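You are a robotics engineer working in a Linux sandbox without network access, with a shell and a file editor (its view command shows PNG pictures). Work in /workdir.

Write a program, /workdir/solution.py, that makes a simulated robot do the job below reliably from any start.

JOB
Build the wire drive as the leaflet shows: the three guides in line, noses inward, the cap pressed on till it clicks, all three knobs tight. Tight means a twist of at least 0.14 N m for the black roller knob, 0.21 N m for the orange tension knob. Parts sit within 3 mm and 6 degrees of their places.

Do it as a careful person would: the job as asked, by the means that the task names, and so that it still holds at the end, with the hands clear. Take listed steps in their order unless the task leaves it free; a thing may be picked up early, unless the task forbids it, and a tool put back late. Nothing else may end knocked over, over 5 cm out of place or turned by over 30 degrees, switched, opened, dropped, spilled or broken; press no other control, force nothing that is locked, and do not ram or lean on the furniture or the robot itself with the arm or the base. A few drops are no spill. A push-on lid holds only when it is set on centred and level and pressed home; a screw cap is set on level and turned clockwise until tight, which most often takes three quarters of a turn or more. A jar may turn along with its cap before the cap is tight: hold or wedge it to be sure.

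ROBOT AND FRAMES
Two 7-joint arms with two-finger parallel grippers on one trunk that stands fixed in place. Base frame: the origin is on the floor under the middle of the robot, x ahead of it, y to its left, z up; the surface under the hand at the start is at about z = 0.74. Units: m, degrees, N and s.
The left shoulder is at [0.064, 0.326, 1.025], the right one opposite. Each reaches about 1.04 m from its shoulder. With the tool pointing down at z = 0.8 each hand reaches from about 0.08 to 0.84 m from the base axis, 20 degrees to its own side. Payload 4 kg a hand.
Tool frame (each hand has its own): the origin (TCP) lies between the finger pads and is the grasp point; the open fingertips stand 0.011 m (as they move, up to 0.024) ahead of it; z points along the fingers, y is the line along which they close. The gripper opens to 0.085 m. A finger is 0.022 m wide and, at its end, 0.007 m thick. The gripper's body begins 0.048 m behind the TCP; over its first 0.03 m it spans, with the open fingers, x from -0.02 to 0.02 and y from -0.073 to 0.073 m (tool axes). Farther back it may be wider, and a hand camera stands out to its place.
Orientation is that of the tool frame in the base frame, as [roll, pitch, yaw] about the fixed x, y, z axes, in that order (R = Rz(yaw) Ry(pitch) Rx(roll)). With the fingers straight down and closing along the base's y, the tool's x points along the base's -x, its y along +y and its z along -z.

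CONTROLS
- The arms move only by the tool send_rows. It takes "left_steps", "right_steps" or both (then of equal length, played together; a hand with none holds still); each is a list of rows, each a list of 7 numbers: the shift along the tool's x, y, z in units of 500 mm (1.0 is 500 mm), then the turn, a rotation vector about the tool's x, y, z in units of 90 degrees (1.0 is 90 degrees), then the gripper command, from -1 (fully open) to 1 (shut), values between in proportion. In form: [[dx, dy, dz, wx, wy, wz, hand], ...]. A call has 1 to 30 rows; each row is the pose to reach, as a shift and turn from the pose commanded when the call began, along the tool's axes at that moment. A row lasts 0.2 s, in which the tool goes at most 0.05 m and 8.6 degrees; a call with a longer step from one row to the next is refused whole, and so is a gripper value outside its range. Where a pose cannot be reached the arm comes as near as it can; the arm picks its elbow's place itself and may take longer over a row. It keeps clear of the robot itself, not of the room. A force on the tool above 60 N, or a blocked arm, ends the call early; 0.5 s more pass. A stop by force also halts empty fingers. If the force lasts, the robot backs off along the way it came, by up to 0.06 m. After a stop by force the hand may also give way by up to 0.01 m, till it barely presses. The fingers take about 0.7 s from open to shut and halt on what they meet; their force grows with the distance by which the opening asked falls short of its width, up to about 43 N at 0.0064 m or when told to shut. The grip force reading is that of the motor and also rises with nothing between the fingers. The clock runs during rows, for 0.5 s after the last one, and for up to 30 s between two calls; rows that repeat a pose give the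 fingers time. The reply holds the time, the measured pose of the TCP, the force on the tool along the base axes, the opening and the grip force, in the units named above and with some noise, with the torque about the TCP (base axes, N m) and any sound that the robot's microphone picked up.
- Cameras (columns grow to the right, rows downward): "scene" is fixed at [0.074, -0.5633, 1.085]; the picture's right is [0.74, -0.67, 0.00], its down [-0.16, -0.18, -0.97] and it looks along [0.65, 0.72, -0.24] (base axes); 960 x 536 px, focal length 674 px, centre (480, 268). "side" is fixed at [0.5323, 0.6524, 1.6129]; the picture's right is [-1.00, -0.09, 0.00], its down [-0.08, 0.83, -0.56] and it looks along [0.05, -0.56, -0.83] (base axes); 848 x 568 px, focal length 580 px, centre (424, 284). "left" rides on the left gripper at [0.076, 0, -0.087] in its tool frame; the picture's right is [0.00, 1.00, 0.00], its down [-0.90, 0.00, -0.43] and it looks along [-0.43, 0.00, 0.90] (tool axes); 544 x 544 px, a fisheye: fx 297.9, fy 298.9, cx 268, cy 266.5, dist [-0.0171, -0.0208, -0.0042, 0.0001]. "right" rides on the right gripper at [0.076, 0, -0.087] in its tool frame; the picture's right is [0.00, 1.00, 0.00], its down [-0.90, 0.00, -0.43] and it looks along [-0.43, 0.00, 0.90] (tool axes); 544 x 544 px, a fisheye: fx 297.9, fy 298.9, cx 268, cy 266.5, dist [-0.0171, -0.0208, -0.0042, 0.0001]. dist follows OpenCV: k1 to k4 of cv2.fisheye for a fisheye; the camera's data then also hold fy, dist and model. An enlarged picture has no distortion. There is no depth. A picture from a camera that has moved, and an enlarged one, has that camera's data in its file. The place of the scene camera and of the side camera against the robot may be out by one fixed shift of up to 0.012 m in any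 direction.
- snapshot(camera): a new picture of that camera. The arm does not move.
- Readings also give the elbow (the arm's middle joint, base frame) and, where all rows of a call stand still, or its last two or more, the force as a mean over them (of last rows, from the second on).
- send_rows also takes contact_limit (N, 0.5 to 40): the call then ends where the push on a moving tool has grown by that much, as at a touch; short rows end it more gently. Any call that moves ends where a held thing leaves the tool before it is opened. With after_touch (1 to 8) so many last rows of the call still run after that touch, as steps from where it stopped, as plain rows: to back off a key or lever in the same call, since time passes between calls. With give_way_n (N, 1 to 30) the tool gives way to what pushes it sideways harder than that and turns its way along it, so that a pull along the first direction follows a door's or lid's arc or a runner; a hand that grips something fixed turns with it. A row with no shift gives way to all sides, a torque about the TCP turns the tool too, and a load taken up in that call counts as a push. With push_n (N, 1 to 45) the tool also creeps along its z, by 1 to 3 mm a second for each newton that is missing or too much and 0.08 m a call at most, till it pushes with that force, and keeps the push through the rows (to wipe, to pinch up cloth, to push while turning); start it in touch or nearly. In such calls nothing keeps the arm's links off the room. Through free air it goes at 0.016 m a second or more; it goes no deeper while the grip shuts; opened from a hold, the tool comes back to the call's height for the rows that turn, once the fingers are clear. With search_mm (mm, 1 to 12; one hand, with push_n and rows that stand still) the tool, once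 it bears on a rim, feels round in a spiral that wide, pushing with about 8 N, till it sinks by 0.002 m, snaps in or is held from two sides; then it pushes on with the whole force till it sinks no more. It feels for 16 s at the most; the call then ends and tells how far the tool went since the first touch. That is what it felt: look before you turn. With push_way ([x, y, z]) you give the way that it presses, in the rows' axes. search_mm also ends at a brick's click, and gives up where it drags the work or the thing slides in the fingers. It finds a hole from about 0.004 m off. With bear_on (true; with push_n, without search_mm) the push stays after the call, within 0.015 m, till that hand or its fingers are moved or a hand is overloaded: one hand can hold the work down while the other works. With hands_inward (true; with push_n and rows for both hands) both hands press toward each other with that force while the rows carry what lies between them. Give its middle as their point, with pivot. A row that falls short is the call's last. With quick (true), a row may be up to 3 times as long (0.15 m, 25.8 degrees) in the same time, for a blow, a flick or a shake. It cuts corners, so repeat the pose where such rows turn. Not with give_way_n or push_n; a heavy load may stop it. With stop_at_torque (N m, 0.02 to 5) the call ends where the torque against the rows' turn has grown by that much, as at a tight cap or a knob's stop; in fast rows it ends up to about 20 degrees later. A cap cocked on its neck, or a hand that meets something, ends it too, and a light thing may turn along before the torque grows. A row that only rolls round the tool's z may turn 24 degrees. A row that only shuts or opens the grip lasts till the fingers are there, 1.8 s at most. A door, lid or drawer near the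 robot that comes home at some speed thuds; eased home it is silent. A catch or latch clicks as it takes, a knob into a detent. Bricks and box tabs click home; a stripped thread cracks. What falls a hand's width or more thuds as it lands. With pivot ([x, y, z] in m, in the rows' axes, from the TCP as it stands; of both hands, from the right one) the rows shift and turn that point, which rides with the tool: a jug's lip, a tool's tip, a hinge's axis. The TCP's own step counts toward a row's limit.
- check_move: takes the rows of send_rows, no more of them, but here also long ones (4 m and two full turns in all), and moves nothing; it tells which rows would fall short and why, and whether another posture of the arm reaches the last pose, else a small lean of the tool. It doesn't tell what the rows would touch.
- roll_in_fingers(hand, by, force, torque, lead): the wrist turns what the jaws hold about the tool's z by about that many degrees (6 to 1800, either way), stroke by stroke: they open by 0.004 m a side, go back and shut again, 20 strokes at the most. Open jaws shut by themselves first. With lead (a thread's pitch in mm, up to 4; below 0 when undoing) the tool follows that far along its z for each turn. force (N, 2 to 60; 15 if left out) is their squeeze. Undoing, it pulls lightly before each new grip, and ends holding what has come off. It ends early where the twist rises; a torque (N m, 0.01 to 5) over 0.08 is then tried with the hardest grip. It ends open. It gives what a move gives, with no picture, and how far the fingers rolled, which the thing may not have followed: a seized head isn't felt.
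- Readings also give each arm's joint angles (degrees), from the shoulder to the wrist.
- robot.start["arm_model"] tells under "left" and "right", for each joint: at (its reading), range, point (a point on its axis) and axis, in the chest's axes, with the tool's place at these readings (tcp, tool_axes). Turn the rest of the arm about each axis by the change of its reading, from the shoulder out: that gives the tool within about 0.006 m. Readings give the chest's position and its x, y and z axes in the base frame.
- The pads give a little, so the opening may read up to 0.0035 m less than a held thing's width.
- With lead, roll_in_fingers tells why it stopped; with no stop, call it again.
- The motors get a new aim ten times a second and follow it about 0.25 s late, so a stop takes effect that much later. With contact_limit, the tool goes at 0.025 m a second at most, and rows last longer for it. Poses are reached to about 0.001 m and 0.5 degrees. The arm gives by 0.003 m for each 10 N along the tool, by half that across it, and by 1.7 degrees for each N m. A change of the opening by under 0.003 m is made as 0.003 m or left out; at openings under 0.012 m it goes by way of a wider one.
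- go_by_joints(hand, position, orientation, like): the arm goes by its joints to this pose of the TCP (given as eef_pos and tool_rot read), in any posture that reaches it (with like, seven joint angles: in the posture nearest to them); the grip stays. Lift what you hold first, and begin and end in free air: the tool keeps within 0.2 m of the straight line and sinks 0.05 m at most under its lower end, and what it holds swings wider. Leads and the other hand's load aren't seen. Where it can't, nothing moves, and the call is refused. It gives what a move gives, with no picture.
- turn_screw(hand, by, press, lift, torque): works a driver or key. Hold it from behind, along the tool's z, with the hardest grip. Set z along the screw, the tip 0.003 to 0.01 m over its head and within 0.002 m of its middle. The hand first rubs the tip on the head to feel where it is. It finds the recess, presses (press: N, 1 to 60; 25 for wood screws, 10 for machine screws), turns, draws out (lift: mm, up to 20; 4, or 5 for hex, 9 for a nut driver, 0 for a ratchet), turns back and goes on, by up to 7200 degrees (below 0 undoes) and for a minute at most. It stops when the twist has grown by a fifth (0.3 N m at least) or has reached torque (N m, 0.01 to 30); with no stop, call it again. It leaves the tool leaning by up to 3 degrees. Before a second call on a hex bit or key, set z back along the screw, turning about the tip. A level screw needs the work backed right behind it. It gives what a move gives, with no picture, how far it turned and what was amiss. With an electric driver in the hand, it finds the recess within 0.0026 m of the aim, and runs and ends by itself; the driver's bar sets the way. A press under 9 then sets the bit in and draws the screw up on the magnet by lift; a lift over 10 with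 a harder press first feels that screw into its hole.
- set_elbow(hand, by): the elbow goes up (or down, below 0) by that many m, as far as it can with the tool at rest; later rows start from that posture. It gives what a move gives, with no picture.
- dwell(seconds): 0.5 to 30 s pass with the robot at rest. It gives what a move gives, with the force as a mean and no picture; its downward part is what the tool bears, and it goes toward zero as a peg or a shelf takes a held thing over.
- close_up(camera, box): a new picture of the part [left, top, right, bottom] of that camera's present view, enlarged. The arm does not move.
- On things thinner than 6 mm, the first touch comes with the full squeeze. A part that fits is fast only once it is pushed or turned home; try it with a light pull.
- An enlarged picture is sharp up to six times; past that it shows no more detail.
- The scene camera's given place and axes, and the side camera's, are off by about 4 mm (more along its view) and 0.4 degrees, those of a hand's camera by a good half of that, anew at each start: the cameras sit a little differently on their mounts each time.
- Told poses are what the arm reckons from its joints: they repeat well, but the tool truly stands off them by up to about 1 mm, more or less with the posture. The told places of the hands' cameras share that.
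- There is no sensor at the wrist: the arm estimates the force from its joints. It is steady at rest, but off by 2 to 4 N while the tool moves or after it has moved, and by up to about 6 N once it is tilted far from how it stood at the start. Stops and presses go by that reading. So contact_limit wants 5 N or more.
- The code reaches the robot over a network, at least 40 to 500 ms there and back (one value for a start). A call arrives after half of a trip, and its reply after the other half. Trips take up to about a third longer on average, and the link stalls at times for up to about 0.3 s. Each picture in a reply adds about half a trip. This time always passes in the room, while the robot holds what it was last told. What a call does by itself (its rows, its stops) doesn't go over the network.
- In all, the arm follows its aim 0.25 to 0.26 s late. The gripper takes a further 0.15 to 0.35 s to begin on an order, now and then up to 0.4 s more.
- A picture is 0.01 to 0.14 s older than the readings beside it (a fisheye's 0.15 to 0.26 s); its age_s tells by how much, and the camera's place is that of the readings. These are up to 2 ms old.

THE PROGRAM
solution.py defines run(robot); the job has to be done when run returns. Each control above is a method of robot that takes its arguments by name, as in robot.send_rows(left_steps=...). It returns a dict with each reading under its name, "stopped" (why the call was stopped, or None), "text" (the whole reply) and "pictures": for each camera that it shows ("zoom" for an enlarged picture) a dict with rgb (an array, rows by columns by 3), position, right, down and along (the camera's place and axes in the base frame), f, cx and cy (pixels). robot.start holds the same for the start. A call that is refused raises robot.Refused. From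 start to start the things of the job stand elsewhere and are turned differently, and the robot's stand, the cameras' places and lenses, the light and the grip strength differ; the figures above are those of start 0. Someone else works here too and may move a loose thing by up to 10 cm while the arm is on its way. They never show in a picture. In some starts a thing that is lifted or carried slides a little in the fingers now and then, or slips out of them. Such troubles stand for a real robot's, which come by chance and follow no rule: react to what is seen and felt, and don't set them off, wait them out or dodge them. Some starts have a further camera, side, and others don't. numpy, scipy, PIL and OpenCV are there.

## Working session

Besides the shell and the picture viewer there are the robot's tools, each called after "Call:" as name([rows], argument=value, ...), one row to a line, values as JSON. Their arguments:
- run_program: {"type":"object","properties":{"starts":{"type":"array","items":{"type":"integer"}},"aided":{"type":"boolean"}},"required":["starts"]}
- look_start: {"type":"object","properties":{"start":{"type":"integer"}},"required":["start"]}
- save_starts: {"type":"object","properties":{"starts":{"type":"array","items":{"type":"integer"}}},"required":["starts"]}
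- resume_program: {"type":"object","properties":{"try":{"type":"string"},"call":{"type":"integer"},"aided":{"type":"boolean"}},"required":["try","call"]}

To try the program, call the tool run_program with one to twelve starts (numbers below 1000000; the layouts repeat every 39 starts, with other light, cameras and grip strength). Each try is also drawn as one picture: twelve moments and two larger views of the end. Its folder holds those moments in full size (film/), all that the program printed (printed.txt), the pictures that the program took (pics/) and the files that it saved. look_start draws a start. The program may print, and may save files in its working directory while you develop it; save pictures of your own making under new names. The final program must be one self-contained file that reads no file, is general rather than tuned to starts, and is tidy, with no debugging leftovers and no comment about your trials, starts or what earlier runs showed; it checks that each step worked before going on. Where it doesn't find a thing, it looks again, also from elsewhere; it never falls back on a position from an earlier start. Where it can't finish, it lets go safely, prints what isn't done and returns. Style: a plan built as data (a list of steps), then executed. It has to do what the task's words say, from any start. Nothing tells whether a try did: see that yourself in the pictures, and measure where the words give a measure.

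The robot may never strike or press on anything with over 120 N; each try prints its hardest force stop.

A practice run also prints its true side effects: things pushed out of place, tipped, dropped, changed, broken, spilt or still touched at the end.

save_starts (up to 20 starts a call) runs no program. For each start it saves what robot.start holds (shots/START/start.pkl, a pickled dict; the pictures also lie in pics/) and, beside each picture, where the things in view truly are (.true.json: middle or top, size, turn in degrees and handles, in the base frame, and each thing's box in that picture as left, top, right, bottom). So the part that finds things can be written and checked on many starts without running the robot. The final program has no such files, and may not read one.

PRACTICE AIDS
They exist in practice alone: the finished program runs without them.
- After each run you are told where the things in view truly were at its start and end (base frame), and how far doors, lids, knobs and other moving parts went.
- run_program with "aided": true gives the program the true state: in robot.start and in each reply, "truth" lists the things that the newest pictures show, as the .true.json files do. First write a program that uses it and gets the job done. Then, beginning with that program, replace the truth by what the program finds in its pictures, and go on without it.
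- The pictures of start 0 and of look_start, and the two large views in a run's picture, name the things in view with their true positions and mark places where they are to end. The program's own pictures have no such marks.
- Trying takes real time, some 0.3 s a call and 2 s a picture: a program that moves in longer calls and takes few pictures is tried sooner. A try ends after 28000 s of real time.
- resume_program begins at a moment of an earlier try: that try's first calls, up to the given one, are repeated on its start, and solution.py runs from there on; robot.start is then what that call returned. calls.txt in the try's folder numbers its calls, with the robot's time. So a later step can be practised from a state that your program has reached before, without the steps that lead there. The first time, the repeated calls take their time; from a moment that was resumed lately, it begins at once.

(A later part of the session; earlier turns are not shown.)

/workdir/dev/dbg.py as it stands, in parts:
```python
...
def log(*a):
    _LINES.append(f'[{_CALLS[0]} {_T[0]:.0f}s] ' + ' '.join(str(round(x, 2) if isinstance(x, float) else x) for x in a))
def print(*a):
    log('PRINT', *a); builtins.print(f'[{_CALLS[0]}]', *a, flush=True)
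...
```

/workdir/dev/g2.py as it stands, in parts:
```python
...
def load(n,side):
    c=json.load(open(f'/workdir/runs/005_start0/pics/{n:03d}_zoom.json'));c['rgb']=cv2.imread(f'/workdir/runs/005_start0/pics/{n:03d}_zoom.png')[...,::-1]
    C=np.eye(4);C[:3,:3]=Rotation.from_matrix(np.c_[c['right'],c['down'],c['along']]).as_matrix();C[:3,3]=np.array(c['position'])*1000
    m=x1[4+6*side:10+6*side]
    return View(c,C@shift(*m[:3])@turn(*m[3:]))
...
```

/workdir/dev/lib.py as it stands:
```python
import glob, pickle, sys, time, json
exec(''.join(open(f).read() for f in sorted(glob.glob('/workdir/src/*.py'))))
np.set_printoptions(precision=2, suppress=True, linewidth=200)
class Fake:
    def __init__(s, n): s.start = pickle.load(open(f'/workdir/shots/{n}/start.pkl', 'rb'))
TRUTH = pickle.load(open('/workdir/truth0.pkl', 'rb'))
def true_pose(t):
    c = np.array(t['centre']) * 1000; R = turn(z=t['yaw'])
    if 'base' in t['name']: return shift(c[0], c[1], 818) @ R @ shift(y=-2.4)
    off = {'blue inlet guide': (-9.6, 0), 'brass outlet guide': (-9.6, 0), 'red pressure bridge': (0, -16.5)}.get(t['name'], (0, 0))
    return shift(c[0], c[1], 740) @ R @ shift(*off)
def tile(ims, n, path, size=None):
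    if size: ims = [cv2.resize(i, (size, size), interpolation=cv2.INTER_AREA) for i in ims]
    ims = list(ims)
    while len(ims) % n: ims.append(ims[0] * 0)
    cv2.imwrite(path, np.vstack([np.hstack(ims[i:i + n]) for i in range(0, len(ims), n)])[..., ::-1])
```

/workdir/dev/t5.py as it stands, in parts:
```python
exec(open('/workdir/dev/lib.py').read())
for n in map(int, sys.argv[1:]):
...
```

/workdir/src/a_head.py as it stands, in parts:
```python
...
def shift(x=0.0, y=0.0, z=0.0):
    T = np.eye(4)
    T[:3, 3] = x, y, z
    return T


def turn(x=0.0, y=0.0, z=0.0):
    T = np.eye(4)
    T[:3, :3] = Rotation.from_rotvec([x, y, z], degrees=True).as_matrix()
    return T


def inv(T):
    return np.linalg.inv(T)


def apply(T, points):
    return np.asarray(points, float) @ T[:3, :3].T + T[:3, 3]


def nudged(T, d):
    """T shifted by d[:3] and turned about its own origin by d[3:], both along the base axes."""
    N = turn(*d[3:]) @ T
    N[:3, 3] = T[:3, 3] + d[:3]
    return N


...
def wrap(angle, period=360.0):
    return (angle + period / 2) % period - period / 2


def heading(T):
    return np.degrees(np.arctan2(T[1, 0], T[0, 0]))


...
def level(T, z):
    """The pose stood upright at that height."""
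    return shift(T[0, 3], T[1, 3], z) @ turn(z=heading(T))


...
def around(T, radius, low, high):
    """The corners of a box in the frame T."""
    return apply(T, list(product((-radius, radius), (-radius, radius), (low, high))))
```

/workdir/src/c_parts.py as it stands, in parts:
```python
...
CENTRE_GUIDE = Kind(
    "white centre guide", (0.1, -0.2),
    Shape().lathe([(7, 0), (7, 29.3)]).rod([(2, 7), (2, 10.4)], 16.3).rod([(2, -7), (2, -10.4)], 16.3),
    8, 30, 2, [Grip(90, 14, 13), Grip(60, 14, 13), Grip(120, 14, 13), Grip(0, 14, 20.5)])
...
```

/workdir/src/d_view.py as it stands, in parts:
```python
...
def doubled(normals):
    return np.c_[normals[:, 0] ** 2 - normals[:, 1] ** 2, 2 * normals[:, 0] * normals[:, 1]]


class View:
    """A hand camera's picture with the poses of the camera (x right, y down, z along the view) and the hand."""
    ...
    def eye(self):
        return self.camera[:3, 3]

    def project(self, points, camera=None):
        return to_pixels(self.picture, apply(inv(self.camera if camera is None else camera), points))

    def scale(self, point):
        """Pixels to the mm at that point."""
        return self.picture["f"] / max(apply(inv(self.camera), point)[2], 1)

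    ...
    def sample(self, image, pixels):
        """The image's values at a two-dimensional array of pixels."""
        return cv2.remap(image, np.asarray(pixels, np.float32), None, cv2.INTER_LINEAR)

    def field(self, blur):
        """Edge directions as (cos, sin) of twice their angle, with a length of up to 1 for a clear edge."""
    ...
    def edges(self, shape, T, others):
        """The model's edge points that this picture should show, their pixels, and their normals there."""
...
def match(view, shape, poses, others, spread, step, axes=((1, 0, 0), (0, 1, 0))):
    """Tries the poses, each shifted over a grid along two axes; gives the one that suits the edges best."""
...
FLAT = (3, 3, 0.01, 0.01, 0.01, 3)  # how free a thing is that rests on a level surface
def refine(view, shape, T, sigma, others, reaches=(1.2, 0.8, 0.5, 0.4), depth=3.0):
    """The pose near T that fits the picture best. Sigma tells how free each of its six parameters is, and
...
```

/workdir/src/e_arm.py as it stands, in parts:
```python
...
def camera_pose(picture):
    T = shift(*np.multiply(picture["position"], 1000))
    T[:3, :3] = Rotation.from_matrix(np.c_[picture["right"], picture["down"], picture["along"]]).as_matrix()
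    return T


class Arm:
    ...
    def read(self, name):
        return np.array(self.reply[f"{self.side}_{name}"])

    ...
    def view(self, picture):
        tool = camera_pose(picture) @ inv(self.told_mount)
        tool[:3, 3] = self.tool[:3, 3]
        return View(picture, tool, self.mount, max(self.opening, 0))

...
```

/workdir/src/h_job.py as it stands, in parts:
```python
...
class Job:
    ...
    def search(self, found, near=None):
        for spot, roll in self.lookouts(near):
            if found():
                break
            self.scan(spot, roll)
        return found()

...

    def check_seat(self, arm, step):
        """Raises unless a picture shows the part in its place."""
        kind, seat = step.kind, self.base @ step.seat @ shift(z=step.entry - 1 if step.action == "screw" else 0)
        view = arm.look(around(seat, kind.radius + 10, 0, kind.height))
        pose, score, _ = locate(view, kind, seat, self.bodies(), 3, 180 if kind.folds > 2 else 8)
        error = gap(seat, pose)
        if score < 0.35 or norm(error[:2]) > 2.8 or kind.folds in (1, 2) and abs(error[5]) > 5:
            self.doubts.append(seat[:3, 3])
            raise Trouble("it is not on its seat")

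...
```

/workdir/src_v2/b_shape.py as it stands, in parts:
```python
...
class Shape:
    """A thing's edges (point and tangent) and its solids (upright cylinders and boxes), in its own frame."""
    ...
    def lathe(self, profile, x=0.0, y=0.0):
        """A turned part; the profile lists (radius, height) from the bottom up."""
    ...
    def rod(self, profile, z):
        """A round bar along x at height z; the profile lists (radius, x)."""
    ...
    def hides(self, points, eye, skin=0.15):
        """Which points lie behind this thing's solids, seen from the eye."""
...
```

View /tmp/a.png

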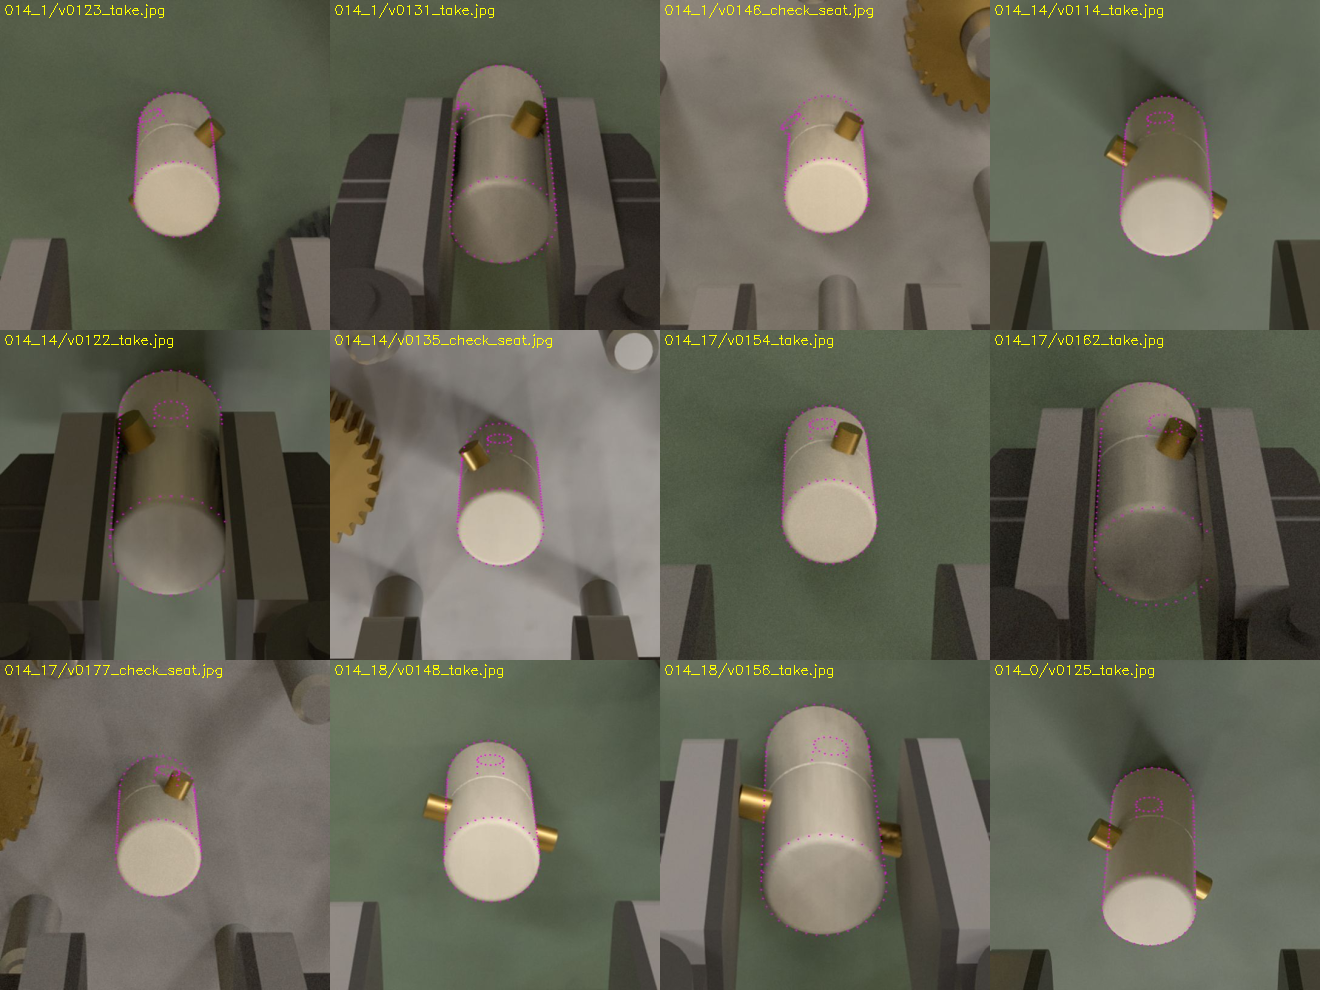

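```bash
cd /workdir && cat >> dev/lib.py <<'EOF'
import os, re
from PIL import Image
def pic_files(run):
    calls = [l.split() for l in open(f'/workdir/runs/{run}/calls.txt')]
    nums = [int(c[0]) for c in calls if c[3] in ('snapshot', 'close_up')]
    files = sorted((f for f in os.listdir(f'/workdir/runs/{run}/pics') if f.endswith('.png') and not f.startswith('000')), key=lambda f: int(f.split('_')[0]))
    return dict(zip(nums, files))
_M = {}
def run_view(run, call, opening=30, cal=None):
    n = int(run.split('start')[1]) % 39
    if n not in _M: _M[n] = Arm(Fake(n), 'left')
    f = f'/workdir/runs/{run}/pics/' + pic_files(run)[call]
    p = json.load(open(f[:-4] + '.json')); p['rgb'] = np.array(Image.open(f).convert('RGB'))
    m = _M[n].told_mount
    return View(p, camera_pose(p) @ inv(m), m if cal is None else nudged(m, cal), opening)
def overlay(v, items, gamma=0.7):
    im = np.ascontiguousarray((255 * (v.picture['rgb'] / 255.) ** gamma).astype(np.uint8))
    for shape, T, others in items:
        for u in v.edges(shape, T, others)[1]:
            cv2.circle(im, tuple(np.round(u * 16).astype(int)), 16, (255, 0, 255), -1, cv2.LINE_AA, 4)
    return im
def ray_at(v, z, px=None):
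    p = v.picture; px = v.size / 2 if px is None else px
    d = v.camera[:3, :3] @ np.array([(px[0] - p['cx']) / p['f'], (px[1] - p['cy']) / p['f'], 1])
    return v.eye + d * (z - v.eye[2]) / d[2]
EOF
cat > dev/t6.py <<'EOF'
exec(open('/workdir/dev/lib.py').read())
K = CENTRE_GUIDE
fine = Shape(0.5).rod([(2, 7), (2, 10.4)], 16.3).rod([(2, -7), (2, -10.4)], 16.3)
body = Shape().lathe([(7, 0), (7, 29.3)])
def ev(view, T, shape, others, blur):
    _, px, nm = view.edges(shape, T, others)
    if not len(px): return 0
    return ((view.sample(view.field(blur * view.scale(T[:3, 3])), px[None])[0] * doubled(nm)).sum(1) - 0.2).sum()
ims = []
for run in sorted(os.listdir('runs')):
    if not run.startswith(('013', '014')): continue
    n = int(run.split('start')[1]); t = next(t for t in TRUTH[n] if t['name'] == K.name)
    seen = 0
    for l in open(f'runs/{run}/log.txt'):
        if 'NEW white' in l or ' take white' in l or 'check_seat white' in l:
            seen += 1
            if seen > 3 and 'check_seat' not in l: continue
            call = int(l[1:].split()[0]); seat = 'check_seat' in l
            v = run_view(run, call, 14 if seen == 3 else 28 if seen == 2 else 85 if seen == 1 else 19)
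            z = 818 if seat else 740
            c = ray_at(v, z + 15)
            T = shift(c[0], c[1], z)
            T = refine(v, body, match(v, body, [T], [], 13, 1.2), FLAT, []).pose
            T = level(T, z)
            A = np.arange(0, 180, 3)
            e = np.array([ev(v, T @ turn(z=a), fine, [(body, T)], 0.4) for a in A])
            best = A[e.argmax()]; far = e[abs(wrap(A - best, 180)) > 15].max()
            f = refine(v, K.shape, T @ turn(z=best), FLAT, [])
            print(run, call, 'seat' if seat else seen, 'err', wrap(best - t['yaw'], 180), round(wrap(heading(f.pose) - t['yaw'], 180), 1), 'ev', round(e.max(), 1), round(far, 1), round(f.score, 2))
            ims.append(overlay(v, [(K.shape, f.pose, [])]))
tile(ims[:48], 8, '/tmp/a.png', 200)
EOF
python3 dev/t6.py
```

```text
013_start10 25 1 err 1.0 1.6 ev 4.0 -5.1 0.9
013_start10 134 2 err 1.0 0.5 ev 19.4 0.0 0.93
013_start10 139 3 err -2.0 -1.8 ev 16.0 -0.1 0.76
013_start10 154 seat err 25.0 25.1 ev 21.6 -0.7 0.84
013_start3 26 1 err -1.0 -0.2 ev 15.5 -3.0 0.91
013_start3 128 2 err -1.0 -0.1 ev 18.6 -2.4 0.87
013_start3 136 3 err -1.0 -0.8 ev 16.6 -1.8 0.74
013_start3 151 seat err 44.0 44.3 ev 14.7 -2.5 0.79
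013_start5 28 1 err -68.0 -69.2 ev -1.4 -2.3 0.47
013_start5 29 2 err -74.0 -74.5 ev 8.1 3.8 0.32
013_start5 35 3 err -2.0 -0.7 ev 19.0 -4.7 0.93
013_start5 237 seat err -50.0 -49.6 ev 19.6 -1.2 0.85
013_start7 7 1 err 2.0 2.0 ev 12.2 -3.8 0.81
013_start7 135 2 err -1.0 0.3 ev 19.1 -0.9 0.93
013_start7 143 3 err -13.0 -13.8 ev 0.1 -0.8 0.4
013_start7 157 seat err 14.0 14.8 ev 14.9 -2.4 0.8
014_start0 25 1 err 0.0 0.6 ev 6.6 0.5 0.76
014_start0 125 2 err 3.0 1.1 ev 18.8 -3.7 0.76
014_start0 133 3 err -51.0 -50.7 ev 13.6 1.8 0.75
014_start0 148 seat err -84.0 -83.3 ev 20.9 -6.9 0.86
014_start1 13 1 err -1.0 -0.1 ev 1.6 -8.0 0.78
014_start1 123 2 err -1.0 -0.8 ev 12.2 -3.5 0.84
014_start1 131 3 err 17.0 17.5 ev 9.3 1.3 0.37
014_start1 146 seat err 14.0 13.9 ev 17.4 -4.1 0.78
014_start13 23 1 err -10.0 -8.3 ev -0.7 -1.4 0.35
014_start13 210 2 err -1.0 -1.3 ev 16.6 -3.2 0.86
014_start13 218 3 err -1.0 -0.5 ev 15.0 0.0 0.7
014_start13 233 seat err 47.0 45.7 ev 15.1 -2.2 0.86
014_start14 14 1 err 65.0 63.6 ev -0.1 -1.3 0.15
014_start14 114 2 err 2.0 1.3 ev 21.2 -2.9 0.78
014_start14 122 3 err -25.0 -22.5 ev 8.7 -1.7 0.66
014_start14 135 seat err -28.0 -29.4 ev 16.7 -5.0 0.87
014_start17 29 1 err 28.0 28.4 ev -2.1 -4.7 0.29
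014_start17 137 2 err 1.0 0.3 ev 2.6 -7.3 0.69
014_start17 144 3 err -32.0 -32.4 ev -1.9 -7.0 0.56
014_start17 177 seat err -65.0 -65.5 ev 14.1 -2.1 0.71
014_start18 13 1 err 53.0 52.3 ev 0.3 -1.6 0.23
014_start18 120 2 err -1.0 -0.6 ev 5.1 -4.5 0.67
014_start18 128 3 err -10.0 -9.7 ev 13.2 3.6 0.77
014_start19 22 1 err -2.0 -0.2 ev 1.9 -8.1 0.75
014_start19 132 2 err 1.0 0.2 ev 3.7 2.7 0.71
014_start19 140 3 err 1.0 1.6 ev 5.0 0.2 0.84
014_start19 184 seat err -83.0 -83.7 ev 6.2 -3.6 0.65
014_start2 10 1 err 0.0 -0.2 ev 1.9 -3.3 0.71
014_start2 141 2 err -27.0 -26.8 ev -0.7 -3.2 0.75
014_start2 149 3 err 0.0 -0.0 ev 0.1 -0.4 0.81
014_start2 219 seat err 18.0 17.3 ev 15.9 -3.0 0.8
014_start4 11 1 err 0.0 0.9 ev 6.7 -2.6 0.77
014_start4 136 2 err 0.0 0.3 ev 18.2 -1.2 0.88
014_start4 144 3 err 0.0 -0.6 ev 17.7 0.4 0.68
014_start4 156 seat err -36.0 -36.3 ev 15.6 1.6 0.8
014_start6 30 1 err 74.0 75.7 ev 4.0 0.5 0.71
014_start6 121 2 err -1.0 -0.2 ev 9.7 -4.3 0.73
014_start6 128 3 err 2.0 2.0 ev 0.7 0.5 0.87
014_start8 8 1 err 1.0 1.7 ev 11.1 -3.4 0.83
014_start8 133 2 err 1.0 0.0 ev 19.3 -1.4 0.92
014_start8 141 3 err 1.0 0.8 ev 17.2 1.4 0.75
014_start8 157 seat err -23.0 -21.9 ev 19.8 -1.5 0.84
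014_start9 16 1 err -1.0 -0.5 ev 9.1 -1.9 0.76
014_start9 125 2 err -1.0 -0.3 ev 14.8 6.5 0.89
014_start9 132 3 err 2.0 1.4 ev 14.9 0.1 0.78
014_start9 150 seat err 65.0 66.3 ev 16.4 4.8 0.86
```

```bash
cd /workdir && cat > dev/t6.py <<'EOF'
exec(open('/workdir/dev/lib.py').read())
K = CENTRE_GUIDE
body = Shape().lathe([(7, 0), (7, 29.3)])
NOZ = np.array([(s * x, y, z) for s in (-1, 1) for x in (8, 9, 10) for y, z in ((0, 18.3), (1.3, 17.7), (-1.3, 17.7))])
def brass(view, T):
    warm = view.log[..., 0] - view.log[..., 2]
    white = np.median(view.sample(warm, view.project(around(T, 4, 29, 29))[None]))
    out = []
    for a in np.arange(0, 180, 2):
        U = T @ turn(z=a); P = apply(U, NOZ)
        seen = ~body.hides(NOZ, apply(inv(U), view.eye)) & ~view.hand[0].hides(apply(inv(view.tool), P), apply(inv(view.tool), view.eye))
        vals = view.sample(warm, view.project(P)[None])[0] - white
        out.append((np.clip(vals, 0, 0.6) - 0.2)[seen].sum())
    return np.array(out)
ims = []
for run in sorted(os.listdir('runs')):
    if not run.startswith(('013', '014')): continue
    n = int(run.split('start')[1]); t = next(t for t in TRUTH[n] if t['name'] == K.name)
    seen = 0
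    for l in open(f'runs/{run}/log.txt'):
        if 'NEW white' in l or ' take white' in l or 'check_seat white' in l:
            seen += 1
            if seen > 3 and 'check_seat' not in l: continue
            call = int(l[1:].split()[0]); seat = 'check_seat' in l
            v = run_view(run, call, 14 if seen == 3 else 28 if seen == 2 else 85 if seen == 1 else 19)
            z = 818 if seat else 740
            c = ray_at(v, z + 15)
            T = shift(c[0], c[1], z)
            if seen == 1: T = level(true_pose(t), z)
            T = refine(v, body, match(v, body, [T], [], 13, 1.2), FLAT, []).pose
            T = shift(*T[:3, 3])
            A = np.arange(0, 180, 2)
            e = brass(v, T); e = np.convolve(np.r_[e[-2:], e, e[:2]], np.ones(5) / 5, 'valid')
            best = A[e.argmax()]; far = e[abs(wrap(A - best, 180)) > 25].max()
            f = refine(v, K.shape, T @ turn(z=best), FLAT, [])
            print(run, call, 'seat' if seat else seen, 'err', wrap(best - t['yaw'], 180), round(wrap(heading(f.pose) - t['yaw'], 180), 1), 'ev', round(e.max(), 1), round(far, 1), round(f.score, 2))
            ims.append(overlay(v, [(K.shape, f.pose, [])]))
tile(ims, 9, '/tmp/a.png', 180)
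EOF
python3 dev/t6.py
```

```text
013_start10 25 1 err -1.0 1.1 ev 3.5 -1.3 0.9
013_start10 134 2 err 1.0 0.5 ev 3.3 -0.5 0.93
013_start10 139 3 err -1.0 -1.6 ev 3.4 0.0 0.76
013_start10 154 seat err 25.0 25.1 ev 2.9 -0.2 0.84
013_start3 26 1 err 1.0 0.2 ev 3.3 -1.5 0.91
013_start3 128 2 err 1.0 0.2 ev 3.4 0.1 0.87
013_start3 136 3 err -1.0 -0.8 ev 3.3 0.2 0.74
013_start3 151 seat err 45.0 44.4 ev 3.4 -1.4 0.79
013_start5 28 1 err -55.0 -55.0 ev -1.8 -1.8 0.0
013_start5 29 2 err -71.0 -69.8 ev 3.6 2.5 0.3
013_start5 35 3 err 1.0 -0.1 ev 3.4 -1.0 0.93
013_start5 237 seat err -51.0 -50.0 ev 3.3 -0.5 0.85
013_start7 7 1 err 0.0 0.9 ev 4.4 -0.9 0.81
013_start7 135 2 err 0.0 0.4 ev 3.4 0.2 0.93
013_start7 143 3 err -12.0 -12.8 ev 0.1 -0.0 0.4
013_start7 157 seat err 16.0 15.2 ev 3.3 -0.1 0.8
014_start0 25 1 err 0.0 0.7 ev 6.7 -1.5 0.76
014_start0 125 2 err -2.0 -0.3 ev 5.3 1.0 0.77
014_start0 133 3 err -52.0 -51.0 ev 3.5 1.0 0.75
014_start0 148 seat err -84.0 -83.3 ev 3.4 -0.3 0.86
014_start1 13 1 err 1.0 0.6 ev 6.5 -2.3 0.77
014_start1 123 2 err 1.0 -0.4 ev 3.5 -1.4 0.83
014_start1 131 3 err 21.0 19.6 ev 3.5 0.0 0.38
014_start1 146 seat err 15.0 14.0 ev 3.4 -1.3 0.78
014_start13 23 1 err 2.0 0.2 ev 3.5 0.6 0.86
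014_start13 210 2 err 2.0 -0.6 ev 3.6 0.6 0.86
014_start13 218 3 err 4.0 1.4 ev 3.3 0.0 0.68
014_start13 233 seat err 50.0 46.5 ev 3.2 0.1 0.85
014_start14 14 1 err 1.0 1.9 ev 6.5 -0.8 0.72
014_start14 114 2 err -1.0 -0.4 ev 5.2 0.4 0.75
014_start14 122 3 err -27.0 -24.3 ev 3.3 0.3 0.65
014_start14 135 seat err -33.0 -30.6 ev 3.3 -0.1 0.85
014_start17 29 1 err 0.0 -0.1 ev 3.3 -1.3 0.89
014_start17 137 2 err 0.0 0.0 ev 5.5 -2.4 0.69
014_start17 144 3 err -10.0 -11.0 ev 0.7 -1.2 0.48
014_start17 177 seat err -64.0 -65.4 ev 3.4 -1.0 0.71
014_start18 13 1 err 0.0 -0.7 ev 6.8 -0.8 0.71
014_start18 120 2 err 2.0 1.4 ev 6.5 0.3 0.66
014_start18 128 3 err -2.0 -2.4 ev 3.6 0.2 0.72
014_start19 22 1 err 0.0 0.3 ev 4.9 -2.5 0.75
014_start19 132 2 err 2.0 0.9 ev 4.8 -1.2 0.7
014_start19 140 3 err -2.0 -1.5 ev 2.2 -0.6 0.82
014_start19 184 seat err -84.0 -84.4 ev 5.1 -1.7 0.65
014_start2 10 1 err 1.0 0.8 ev 6.6 -0.3 0.7
014_start2 141 2 err 1.0 2.0 ev 6.9 -1.1 0.72
014_start2 149 3 err 13.0 13.1 ev 0.2 0.0 0.83
014_start2 219 seat err 15.0 16.5 ev 3.5 -0.3 0.8
014_start4 11 1 err 0.0 0.9 ev 4.9 -0.8 0.76
014_start4 136 2 err 0.0 0.3 ev 3.3 0.4 0.88
014_start4 144 3 err 0.0 -0.6 ev 3.3 0.0 0.68
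014_start4 156 seat err -36.0 -36.3 ev 3.5 -0.7 0.8
014_start6 30 1 err 1.0 0.8 ev 6.5 -1.7 0.71
014_start6 121 2 err 1.0 1.3 ev 6.6 -1.7 0.74
014_start6 128 3 err -3.0 -2.9 ev 0.5 -0.1 0.85
014_start8 8 1 err -1.0 1.1 ev 3.6 -1.2 0.83
014_start8 133 2 err 1.0 0.0 ev 3.4 -0.1 0.92
014_start8 141 3 err 1.0 0.8 ev 2.9 0.0 0.75
014_start8 157 seat err -21.0 -21.5 ev 3.4 -0.4 0.84
014_start9 16 1 err 0.0 0.1 ev 5.6 -0.8 0.77
014_start9 125 2 err 0.0 -0.1 ev 3.2 -0.1 0.89
014_start9 132 3 err 4.0 2.1 ev 3.2 -0.2 0.77
014_start9 150 seat err 66.0 66.5 ev 3.3 -1.3 0.86
```

View /tmp/a.png

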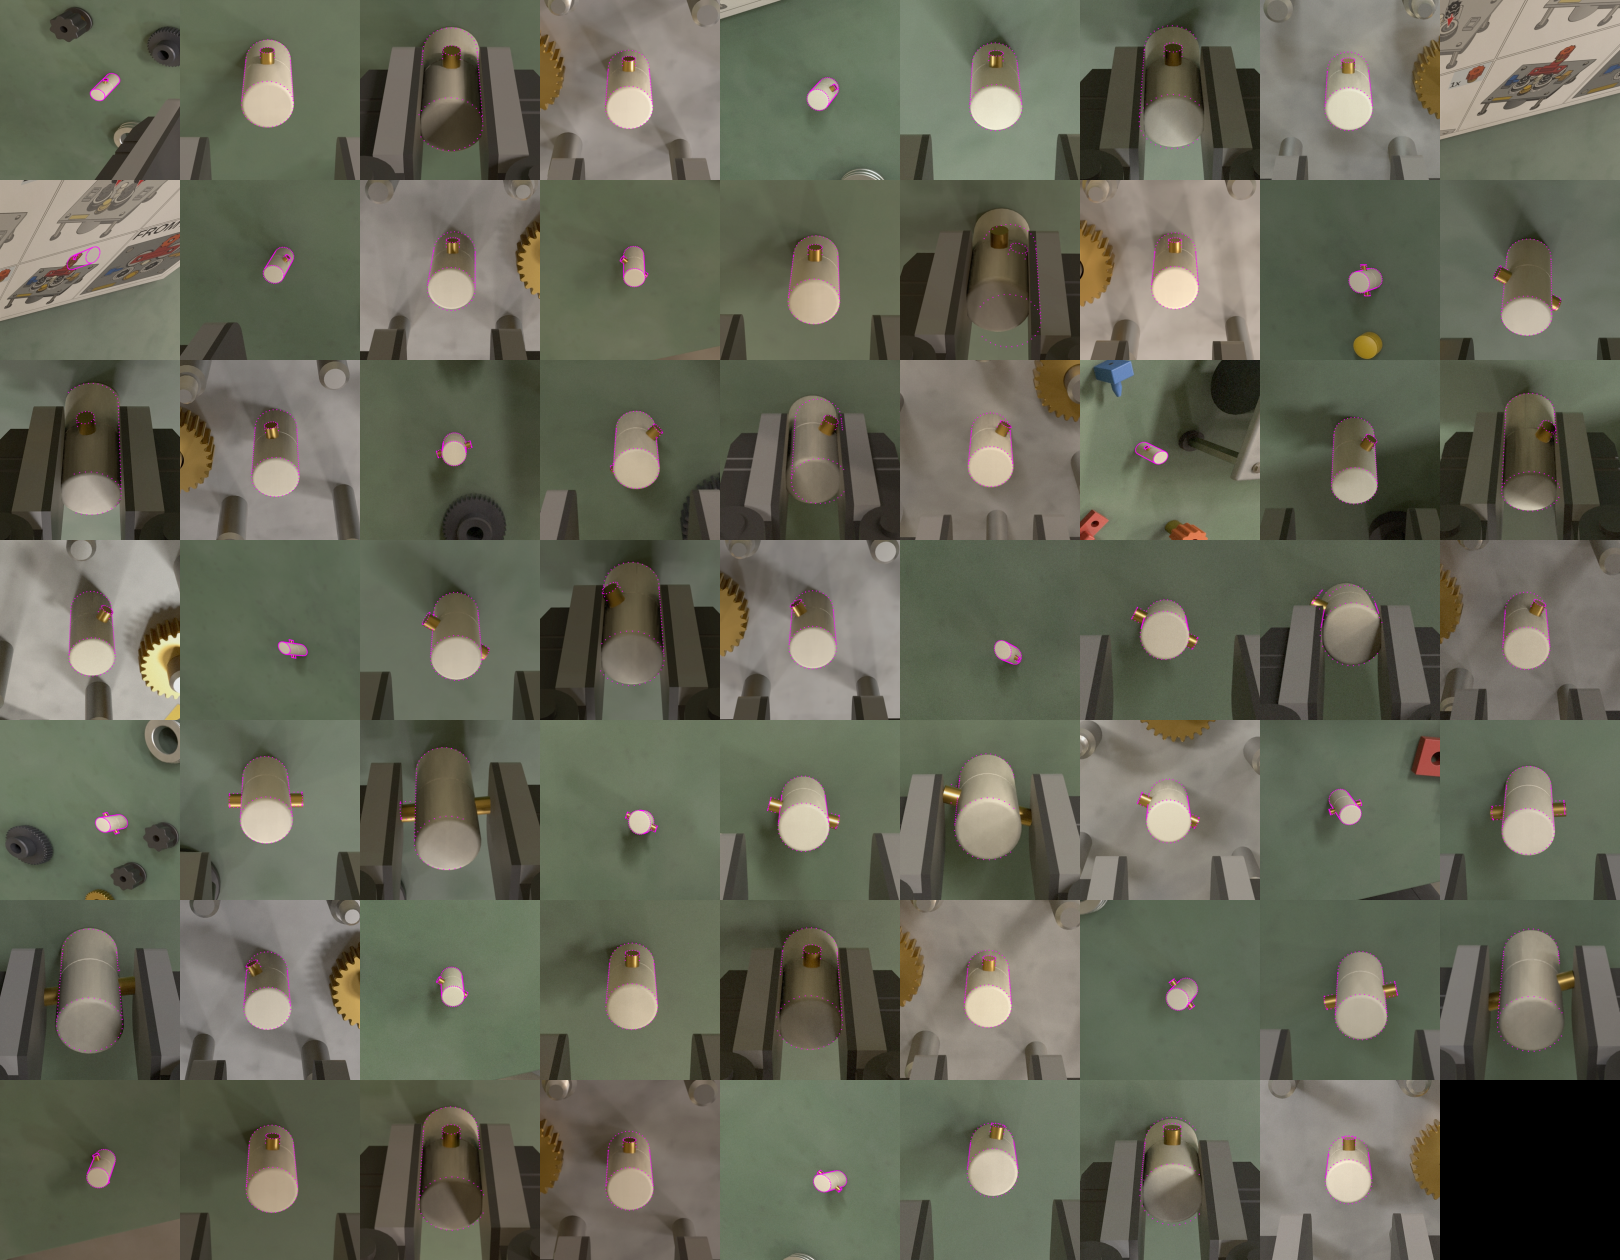

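```bash
cd /workdir && grep -E "LOST|FELL" runs/01[34]_start*/log.txt | cut -c1-260; grep -c PRINT runs/01[34]_start*/log.txt
```

```text
runs/014_start13/log.txt:[144 254s] LOST brass pinion [ 489.8 -161.3  766.4] 6 base [ 678.56 -165.05]
runs/014_start13/log.txt:[150 263s] FELL [('brass pinion', array([ 489., -160.,  745.]), 0)]
runs/014_start13/log.txt:[168 293s] LOST brass pinion [ 489.4 -159.8  766.1] 6 base [ 678.56 -165.05]
runs/014_start13/log.txt:[175 302s] FELL [('brass pinion', array([ 485., -151.,  745.]), 0)]
runs/014_start2/log.txt:[461 909s] LOST geared pressure roller [608.3 -73.  774.6] 6 base [595.59  91.43]
runs/014_start2/log.txt:[474 929s] FELL [('geared pressure roller', array([ 605., -259.,  751.]), 0), ('geared pressure roller', array([611., -76., 751.]), 0)]
runs/014_start2/log.txt:[488 948s] LOST geared pressure roller [ 604.9 -258.8  775. ] 6 base [595.59  91.43]
runs/014_start2/log.txt:[494 954s] FELL [('geared pressure roller', array([ 616., -280.,  751.]), 0), ('geared pressure roller', array([611., -76., 751.]), 0)]
runs/014_start8/log.txt:[506 1037s] LOST blue inlet guide [ 508.5 -313.4  916.9] 23 base [566.68  42.76]
runs/014_start8/log.txt:[512 1044s] FELL [('blue inlet guide', array([ 480., -237.,  751.]), 35)]
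runs/014_start8/log.txt:[517 1052s] FELL [('blue inlet guide', array([ 480., -237.,  751.]), 35)]
runs/013_start10/log.txt:7
runs/013_start3/log.txt:7
runs/013_start5/log.txt:9
runs/013_start7/log.txt:10
runs/014_start0/log.txt:2
runs/014_start1/log.txt:1
runs/014_start13/log.txt:11
runs/014_start14/log.txt:10
runs/014_start17/log.txt:4
runs/014_start18/log.txt:9
runs/014_start19/log.txt:2
runs/014_start2/log.txt:5
runs/014_start4/log.txt:1
runs/014_start6/log.txt:9
runs/014_start8/log.txt:3
runs/014_start9/log.txt:3
```

```bash
cd /workdir && grep -h "left the tool" runs/01[234]_start*/log.txt | cut -c1-300 | head -20; grep -E "PRINT" runs/014_start{0,2,8,9,13,17,19}/log.txt | cut -c1-160
```

```text
[246 346s]   call send_rows heard None stopped in row 4 (left hand): the held thing left the tool; the commanded pose is now the measured one {} [539.7 477.7 853.8] [ -2.9  38.3  23.1  92.2 -17.9  52.7   2.2] 
[246 346s] PRINT grooved feed roller: the left hand was stopped in row 4 (left hand): the held thing left the tool; the commanded pose is now the measured one
[481 965s]   call send_rows heard thud stopped in row 4 (right hand): the held thing left the tool; the commanded pose is now the measured one {} [449.9 -70.3 843.2] [31.4 35.2 -2.7 98.4  1.6 46.7 25. ] 
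[481 965s] PRINT geared pressure roller: the right hand was stopped in row 4 (right hand): the held thing left the tool; the commanded pose is now the measured one
[587 1112s]   call send_rows heard None stopped in row 23 (right hand): the held thing left the tool; the commanded pose is now the measured one {} [547.6  71.5 913.4] [ 31.9  52.  -19.7  51.9  15.9  78.  123.8] 
[587 1112s] PRINT red pressure bridge: the right hand was stopped in row 23 (right hand): the held thing left the tool; the commanded pose is now the measured one
[466 989s]   call send_rows heard None stopped in row 4 (right hand): the held thing left the tool; the commanded pose is now the measured one {} [ 520.2 -337.1  851.8] [ 22.5  36.7  36.  100.7 -26.6  51.5 -68.7] 
[466 989s] PRINT geared pressure roller: the right hand was stopped in row 4 (right hand): the held thing left the tool; the commanded pose is now the measured one
[99 149s]   call send_rows heard thud stopped in row 4 (left hand): the held thing left the tool; the commanded pose is now the measured one {} [361.4 324.8 905.5] [  8.8  11.    9.3 124.2  -2.3  45.2  50.5] 
[99 149s] PRINT brass pinion: the left hand was stopped in row 4 (left hand): the held thing left the tool; the commanded pose is now the measured one
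[254 333s]   call send_rows heard None stopped in row 5 (left hand): the held thing left the tool; the commanded pose is now the measured one {} [656.4 142.6 859.2] [ 24.9  52.6  17.3  59.6 -14.3  69.7 -79. ] 
[254 333s] PRINT grooved feed roller: the left hand was stopped in row 5 (left hand): the held thing left the tool; the commanded pose is now the measured one
[465 917s]   call send_rows heard None stopped in row 6 (right hand): the held thing left the tool; the commanded pose is now the measured one {} [ 444.7 -473.8  897.7] [-30.3  25.  -13.4 105.4   7.4  50.9 -12.3] 
[465 917s] PRINT geared pressure roller: the right hand was stopped in row 6 (right hand): the held thing left the tool; the commanded pose is now the measured one
[144 254s]   call send_rows heard thud stopped in row 6 (right hand): the held thing left the tool; the commanded pose is now the measured one {} [ 489.7 -161.1  904.7] [ 36.3  29.7  22.5  96.5 -13.3  56.4 -39.5] 
[144 254s] PRINT brass pinion: the right hand was stopped in row 6 (right hand): the held thing left the tool; the commanded pose is now the measured one
[168 293s]   call send_rows heard None stopped in row 6 (right hand): the held thing left the tool; the commanded pose is now the measured one {} [ 488.7 -160.7  894.8] [31.1 29.8 14.  97.2 -8.1 54.1  3. ] 
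[168 293s] PRINT brass pinion: the right hand was stopped in row 6 (right hand): the held thing left the tool; the commanded pose is now the measured one
[461 909s]   call send_rows heard None stopped in row 4 (left hand): the held thing left the tool; the commanded pose is now the measured one {} [607.2 -72.8 850.5] [ 30.7  63.1 -19.4  39.6  17.5  78.9  66.2] 
[461 909s] PRINT geared pressure roller: the left hand was stopped in row 4 (left hand): the held thing left the tool; the commanded pose is now the measured one
runs/014_start0/log.txt:[363 664s] PRINT black roller knob: it is not where it was
runs/014_start0/log.txt:[2521 7623s] PRINT The wire drive is built.
runs/014_start2/log.txt:[149 205s] PRINT white centre guide: the fingers did not close on it as they should
runs/014_start2/log.txt:[176 238s] PRINT white centre guide: the fingers did not close on it as they should
runs/014_start2/log.txt:[461 909s] PRINT geared pressure roller: the left hand was stopped in row 4 (left hand): the held thing left the tool; the commanded pos
runs/014_start2/log.txt:[488 948s] PRINT geared pressure roller: the right hand was stopped in row 5 (right hand): the held thing left the tool; the commanded p
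runs/014_start2/log.txt:[694 1363s] PRINT The wire drive is built.
runs/014_start8/log.txt:[171 260s] PRINT yellow shaft cap: the fingers did not close on it as they should
runs/014_start8/log.txt:[506 1037s] PRINT blue inlet guide: the right hand was stopped in row 15 (right hand): the held thing left the tool; the commanded pose 
runs/014_start8/log.txt:[775 1479s] PRINT Stopped: it is not to be seen. Not done: blue inlet guide, brass outlet guide, red pressure bridge, orange tension kno
runs/014_start9/log.txt:[523 1042s] PRINT blue inlet guide: it has slid in the fingers
runs/014_start9/log.txt:[557 1091s] PRINT blue inlet guide: it does not go on
runs/014_start9/log.txt:[703 1446s] PRINT The wire drive is built.
runs/014_start13/log.txt:[144 254s] PRINT brass pinion: the right hand was stopped in row 6 (right hand): the held thing left the tool; the commanded pose is no
runs/014_start13/log.txt:[168 293s] PRINT brass pinion: the right hand was stopped in row 6 (right hand): the held thing left the tool; the commanded pose is no
runs/014_start13/log.txt:[639 1353s] PRINT geared pressure roller: no hand can bring it to its seat
runs/014_start13/log.txt:[641 1358s] PRINT geared pressure roller: no hand can bring it to its seat
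runs/014_start13/log.txt:[643 1363s] PRINT geared pressure roller: no hand can bring it to its seat
runs/014_start13/log.txt:[645 1367s] PRINT geared pressure roller: no hand can bring it to its seat
runs/014_start13/log.txt:[647 1372s] PRINT geared pressure roller: no hand can bring it to its seat
runs/014_start13/log.txt:[649 1376s] PRINT geared pressure roller: no hand can bring it to its seat
runs/014_start13/log.txt:[651 1381s] PRINT geared pressure roller: no hand can bring it to its seat
runs/014_start13/log.txt:[653 1385s] PRINT geared pressure roller: no hand can bring it to its seat
runs/014_start13/log.txt:[653 1385s] PRINT Stopped: it has failed too often. Not done: geared pressure roller, blue inlet guide, brass outlet guide, red pressur
runs/014_start17/log.txt:[188 266s] PRINT yellow shaft cap: the fingers did not close on it as they should
runs/014_start17/log.txt:[251 345s] PRINT black drive gear: the fingers did not close on it as they should
runs/014_start17/log.txt:[669 1196s] PRINT orange tension knob: it is not on its seat
runs/014_start17/log.txt:[908 1561s] PRINT Stopped: it is not to be seen. Not done: orange tension knob.
runs/014_start19/log.txt:[140 220s] PRINT white centre guide: the fingers did not close on it as they should
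runs/014_start19/log.txt:[655 1403s] PRINT The wire drive is built.
```

```bash
cd /workdir && python3 - <<'EOF'
import glob, re
for f in sorted(glob.glob('runs/01[34]_start*/log.txt')):
    kind = None; g = None; out = []; k = 0
    for l in open(f):
        if 'TAKE' in l: kind = l.split('TAKE ')[1].split(' [')[0]; g = None
        m = re.search(r"'true', array\(\[(.*?)\]\)", l)
        if 'gripped' in l and m: g = float(m.group(1).split(',')[2]); k += 1; force = l.split('gripped ')[1].split()[1]
        if 'hold-fit' in l and m and g is not None:
            z = float(m.group(1).split(',')[2])
            if abs(z - g) > 1.7: out.append(f'#{k} {kind[-14:]} slid {z - g:.1f}'); g = z
        if 'left the tool' in l and 'call' in l: out.append(f'#{k} {kind[-14:]} LOST')
    print(f.split('/')[1], k, force if k else '', out)
EOF
```

```text
013_start10 16 34.4 ['#6 ed feed roller LOST', '#12 ressure roller LOST', '#16 ressure bridge LOST']
013_start3 18 21.3 ['#11 ressure roller LOST']
013_start5 19 35.1 []
013_start7 20 26.6 ['#1 brass pinion LOST', '#7 ed feed roller LOST', '#12 ressure roller LOST']
014_start0 18 43.0 []
014_start1 15 29.4 []
014_start13 18 25.1 ['#2 brass pinion LOST', '#3 brass pinion LOST']
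014_start14 19 30.0 []
014_start17 17 26.4 ['#9 ck roller knob slid 1.7']
014_start18 1 22.6 []
014_start19 17 20.6 []
014_start2 17 28.9 ['#10 ressure roller LOST', '#11 ressure roller LOST']
014_start4 16 27.6 []
014_start6 1 38.1 []
014_start8 13 25.6 ['#13 ue inlet guide LOST']
014_start9 19 22.8 []
```

```bash
cd /workdir && grep -E "PRINT" runs/013_start*/log.txt runs/014_start14/log.txt| cut -c1-150; grep -B3 "slid" runs/013_start*/log.txt runs/014_start{9,14}/log.txt | grep -E "hold" | cut -c1-220
```

```text
runs/013_start10/log.txt:[246 346s] PRINT grooved feed roller: the left hand was stopped in row 4 (left hand): the held thing left the tool; the comma
runs/013_start10/log.txt:[367 658s] PRINT black roller knob: held a twist of 0.27 N m
runs/013_start10/log.txt:[432 898s] PRINT black roller knob: held a twist of 0.47 N m
runs/013_start10/log.txt:[478 960s] PRINT geared pressure roller: it has slid in the fingers
runs/013_start10/log.txt:[481 965s] PRINT geared pressure roller: the right hand was stopped in row 4 (right hand): the held thing left the tool; the 
runs/013_start10/log.txt:[587 1112s] PRINT red pressure bridge: the right hand was stopped in row 23 (right hand): the held thing left the tool; the c
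runs/013_start10/log.txt:[803 1435s] PRINT Stopped: it is not to be seen. Not done: red pressure bridge, orange tension knob.
runs/013_start3/log.txt:[230 315s] PRINT black drive gear: it has slid in the fingers
runs/013_start3/log.txt:[386 706s] PRINT black roller knob: held a twist of 0.28 N m
runs/013_start3/log.txt:[445 961s] PRINT black roller knob: held a twist of 0.25 N m
runs/013_start3/log.txt:[466 989s] PRINT geared pressure roller: the right hand was stopped in row 4 (right hand): the held thing left the tool; the c
runs/013_start3/log.txt:[490 1024s] PRINT geared pressure roller: it has slid in the fingers
runs/013_start3/log.txt:[702 1477s] PRINT orange tension knob: held a twist of 0.38 N m
runs/013_start3/log.txt:[706 1485s] PRINT The wire drive is built.
runs/013_start5/log.txt:[76 102s] PRINT survey: the base is not where it was
runs/013_start5/log.txt:[435 712s] PRINT black roller knob: held a twist of 0.83 N m
runs/013_start5/log.txt:[519 990s] PRINT black roller knob: held a twist of 0.73 N m
runs/013_start5/log.txt:[553 1032s] PRINT geared pressure roller: it is not where it was
runs/013_start5/log.txt:[612 1117s] PRINT blue inlet guide: it has slid in the fingers
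runs/013_start5/log.txt:[639 1151s] PRINT blue inlet guide: it has slid in the fingers
runs/013_start5/log.txt:[663 1180s] PRINT blue inlet guide: it has slid in the fingers
runs/013_start5/log.txt:[809 1528s] PRINT orange tension knob: held a twist of 0.63 N m
runs/013_start5/log.txt:[815 1537s] PRINT The wire drive is built.
runs/013_start7/log.txt:[99 149s] PRINT brass pinion: the left hand was stopped in row 4 (left hand): the held thing left the tool; the commanded pose
runs/013_start7/log.txt:[254 333s] PRINT grooved feed roller: the left hand was stopped in row 5 (left hand): the held thing left the tool; the comman
runs/013_start7/log.txt:[367 632s] PRINT black roller knob: held a twist of 0.39 N m
runs/013_start7/log.txt:[426 862s] PRINT black roller knob: held a twist of 0.39 N m
runs/013_start7/log.txt:[445 888s] PRINT geared pressure roller: the fingers did not close on it as they should
runs/013_start7/log.txt:[465 917s] PRINT geared pressure roller: the right hand was stopped in row 6 (right hand): the held thing left the tool; the c
runs/013_start7/log.txt:[514 979s] PRINT geared pressure roller: it has slid in the fingers
runs/013_start7/log.txt:[564 1041s] PRINT blue inlet guide: it has slid in the fingers
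runs/013_start7/log.txt:[725 1419s] PRINT orange tension knob: held a twist of 0.34 N m
runs/013_start7/log.txt:[729 1427s] PRINT The wire drive is built.
runs/014_start14/log.txt:[138 221s] PRINT yellow shaft cap: it is not where it was
runs/014_start14/log.txt:[466 992s] PRINT blue inlet guide: it has slid in the fingers
runs/014_start14/log.txt:[500 1037s] PRINT blue inlet guide: it does not go on
runs/014_start14/log.txt:[531 1079s] PRINT blue inlet guide: it has slid in the fingers
runs/014_start14/log.txt:[562 1121s] PRINT blue inlet guide: it has slid in the fingers
runs/014_start14/log.txt:[598 1167s] PRINT blue inlet guide: it has slid in the fingers
runs/014_start14/log.txt:[629 1210s] PRINT blue inlet guide: it has slid in the fingers
runs/014_start14/log.txt:[660 1252s] PRINT blue inlet guide: it has slid in the fingers
runs/014_start14/log.txt:[691 1293s] PRINT blue inlet guide: it has slid in the fingers
runs/014_start14/log.txt:[691 1293s] PRINT Stopped: it has failed too often. Not done: blue inlet guide, brass outlet guide, red pressure bridge, oran
runs/014_start9/log.txt-[518 1036s]   hold-fit [-0.02  0.12  0.46 -0.17  1.36 -0.11] depth 1.93 0.9 14.0 v0518_hold ('true', array([ 1.01,  9.64, 30.01]), 0)
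runs/014_start9/log.txt-[523 1042s]   hold-fit [-0.06  0.1  -7.73  1.06 -0.48 -0.53] depth 0.24 0.62 14.0 v0523_hold ('true', array([ 0.33,  9.52, 30.37]), 0)
runs/014_start14/log.txt-[459 984s]   hold-fit [-0.05 -0.08  0.25 -0.27  0.87 -0.64] depth 2.93 0.74 18.1 v0459_hold ('true', array([-8.03,  0.39, 21.43]), 0)
runs/014_start14/log.txt-[466 992s]   hold-fit [-0.11 -0.05 -7.21  0.65 -0.44 -0.46] depth 2.74 0.5 18.1 v0466_hold ('true', array([-8.34, -0.25, 21.56]), 0)
runs/014_start14/log.txt-[524 1071s]   hold-fit [-0.05  0.1   0.35 -0.24  1.   -0.8 ] depth 3.08 0.74 18.1 v0524_hold ('true', array([-9.13,  0.39, 23.03]), 0)
runs/014_start14/log.txt-[531 1079s]   hold-fit [-0.01 -0.27 -6.58 -0.37  0.56 -0.  ] depth 0.8 0.52 18.1 v0531_hold ('true', array([-9.08, -0.02, 22.61]), 0)
runs/014_start14/log.txt-[555 1114s]   hold-fit [-0.04  0.14  0.41 -0.32  0.9  -0.8 ] depth 3.06 0.74 18.1 v0555_hold ('true', array([-9.79,  0.88, 22.3 ]), 0)
runs/014_start14/log.txt-[562 1121s]   hold-fit [-0.04 -0.22 -6.53 -0.55  0.03 -0.2 ] depth 1.0 0.54 18.1 v0562_hold ('true', array([-9.81,  0.06, 22.34]), 1)
runs/014_start14/log.txt-[591 1159s]   hold-fit [-0.04  0.1   0.79 -0.15  2.02 -0.94] depth 3.16 0.73 18.1 v0591_hold ('true', array([-7.59, -0.17, 22.64]), 0)
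runs/014_start14/log.txt-[598 1167s]   hold-fit [-0.07 -0.24 -7.02 -0.14  0.57  0.03] depth 1.3 0.51 18.1 v0598_hold ('true', array([-7.73, -0.22, 22.46]), 0)
runs/014_start14/log.txt-[622 1202s]   hold-fit [-0.05  0.07  0.81 -0.12  2.19  0.04] depth 3.54 0.74 18.1 v0622_hold ('true', array([-9.44, -0.01, 22.92]), 0)
runs/014_start14/log.txt-[629 1210s]   hold-fit [-0.03 -0.09 -6.63 -0.55  0.37 -0.5 ] depth 1.08 0.52 18.1 v0629_hold ('true', array([-9.57,  0.02, 22.31]), 0)
runs/014_start14/log.txt-[653 1244s]   hold-fit [-0.05  0.11  0.33 -0.21  2.18 -0.23] depth 3.72 0.76 18.1 v0653_hold ('true', array([-9.23,  0.12, 21.33]), 0)
runs/014_start14/log.txt-[660 1252s]   hold-fit [-0.05 -0.   -6.74 -0.92 -0.08 -0.48] depth 1.87 0.52 18.1 v0660_hold ('true', array([-9.73,  0.32, 21.23]), 0)
runs/014_start14/log.txt-[684 1286s]   hold-fit [-0.04  0.04  0.74 -0.14  0.93  0.08] depth 2.54 0.71 18.1 v0684_hold ('true', array([-8.53,  0.23, 22.33]), 1)
runs/014_start14/log.txt-[691 1293s]   hold-fit [-0.05 -0.15 -6.6  -0.55 -1.02 -0.18] depth 2.02 0.57 18.1 v0691_hold ('true', array([-8.44, -0.01, 22.52]), 0)
```

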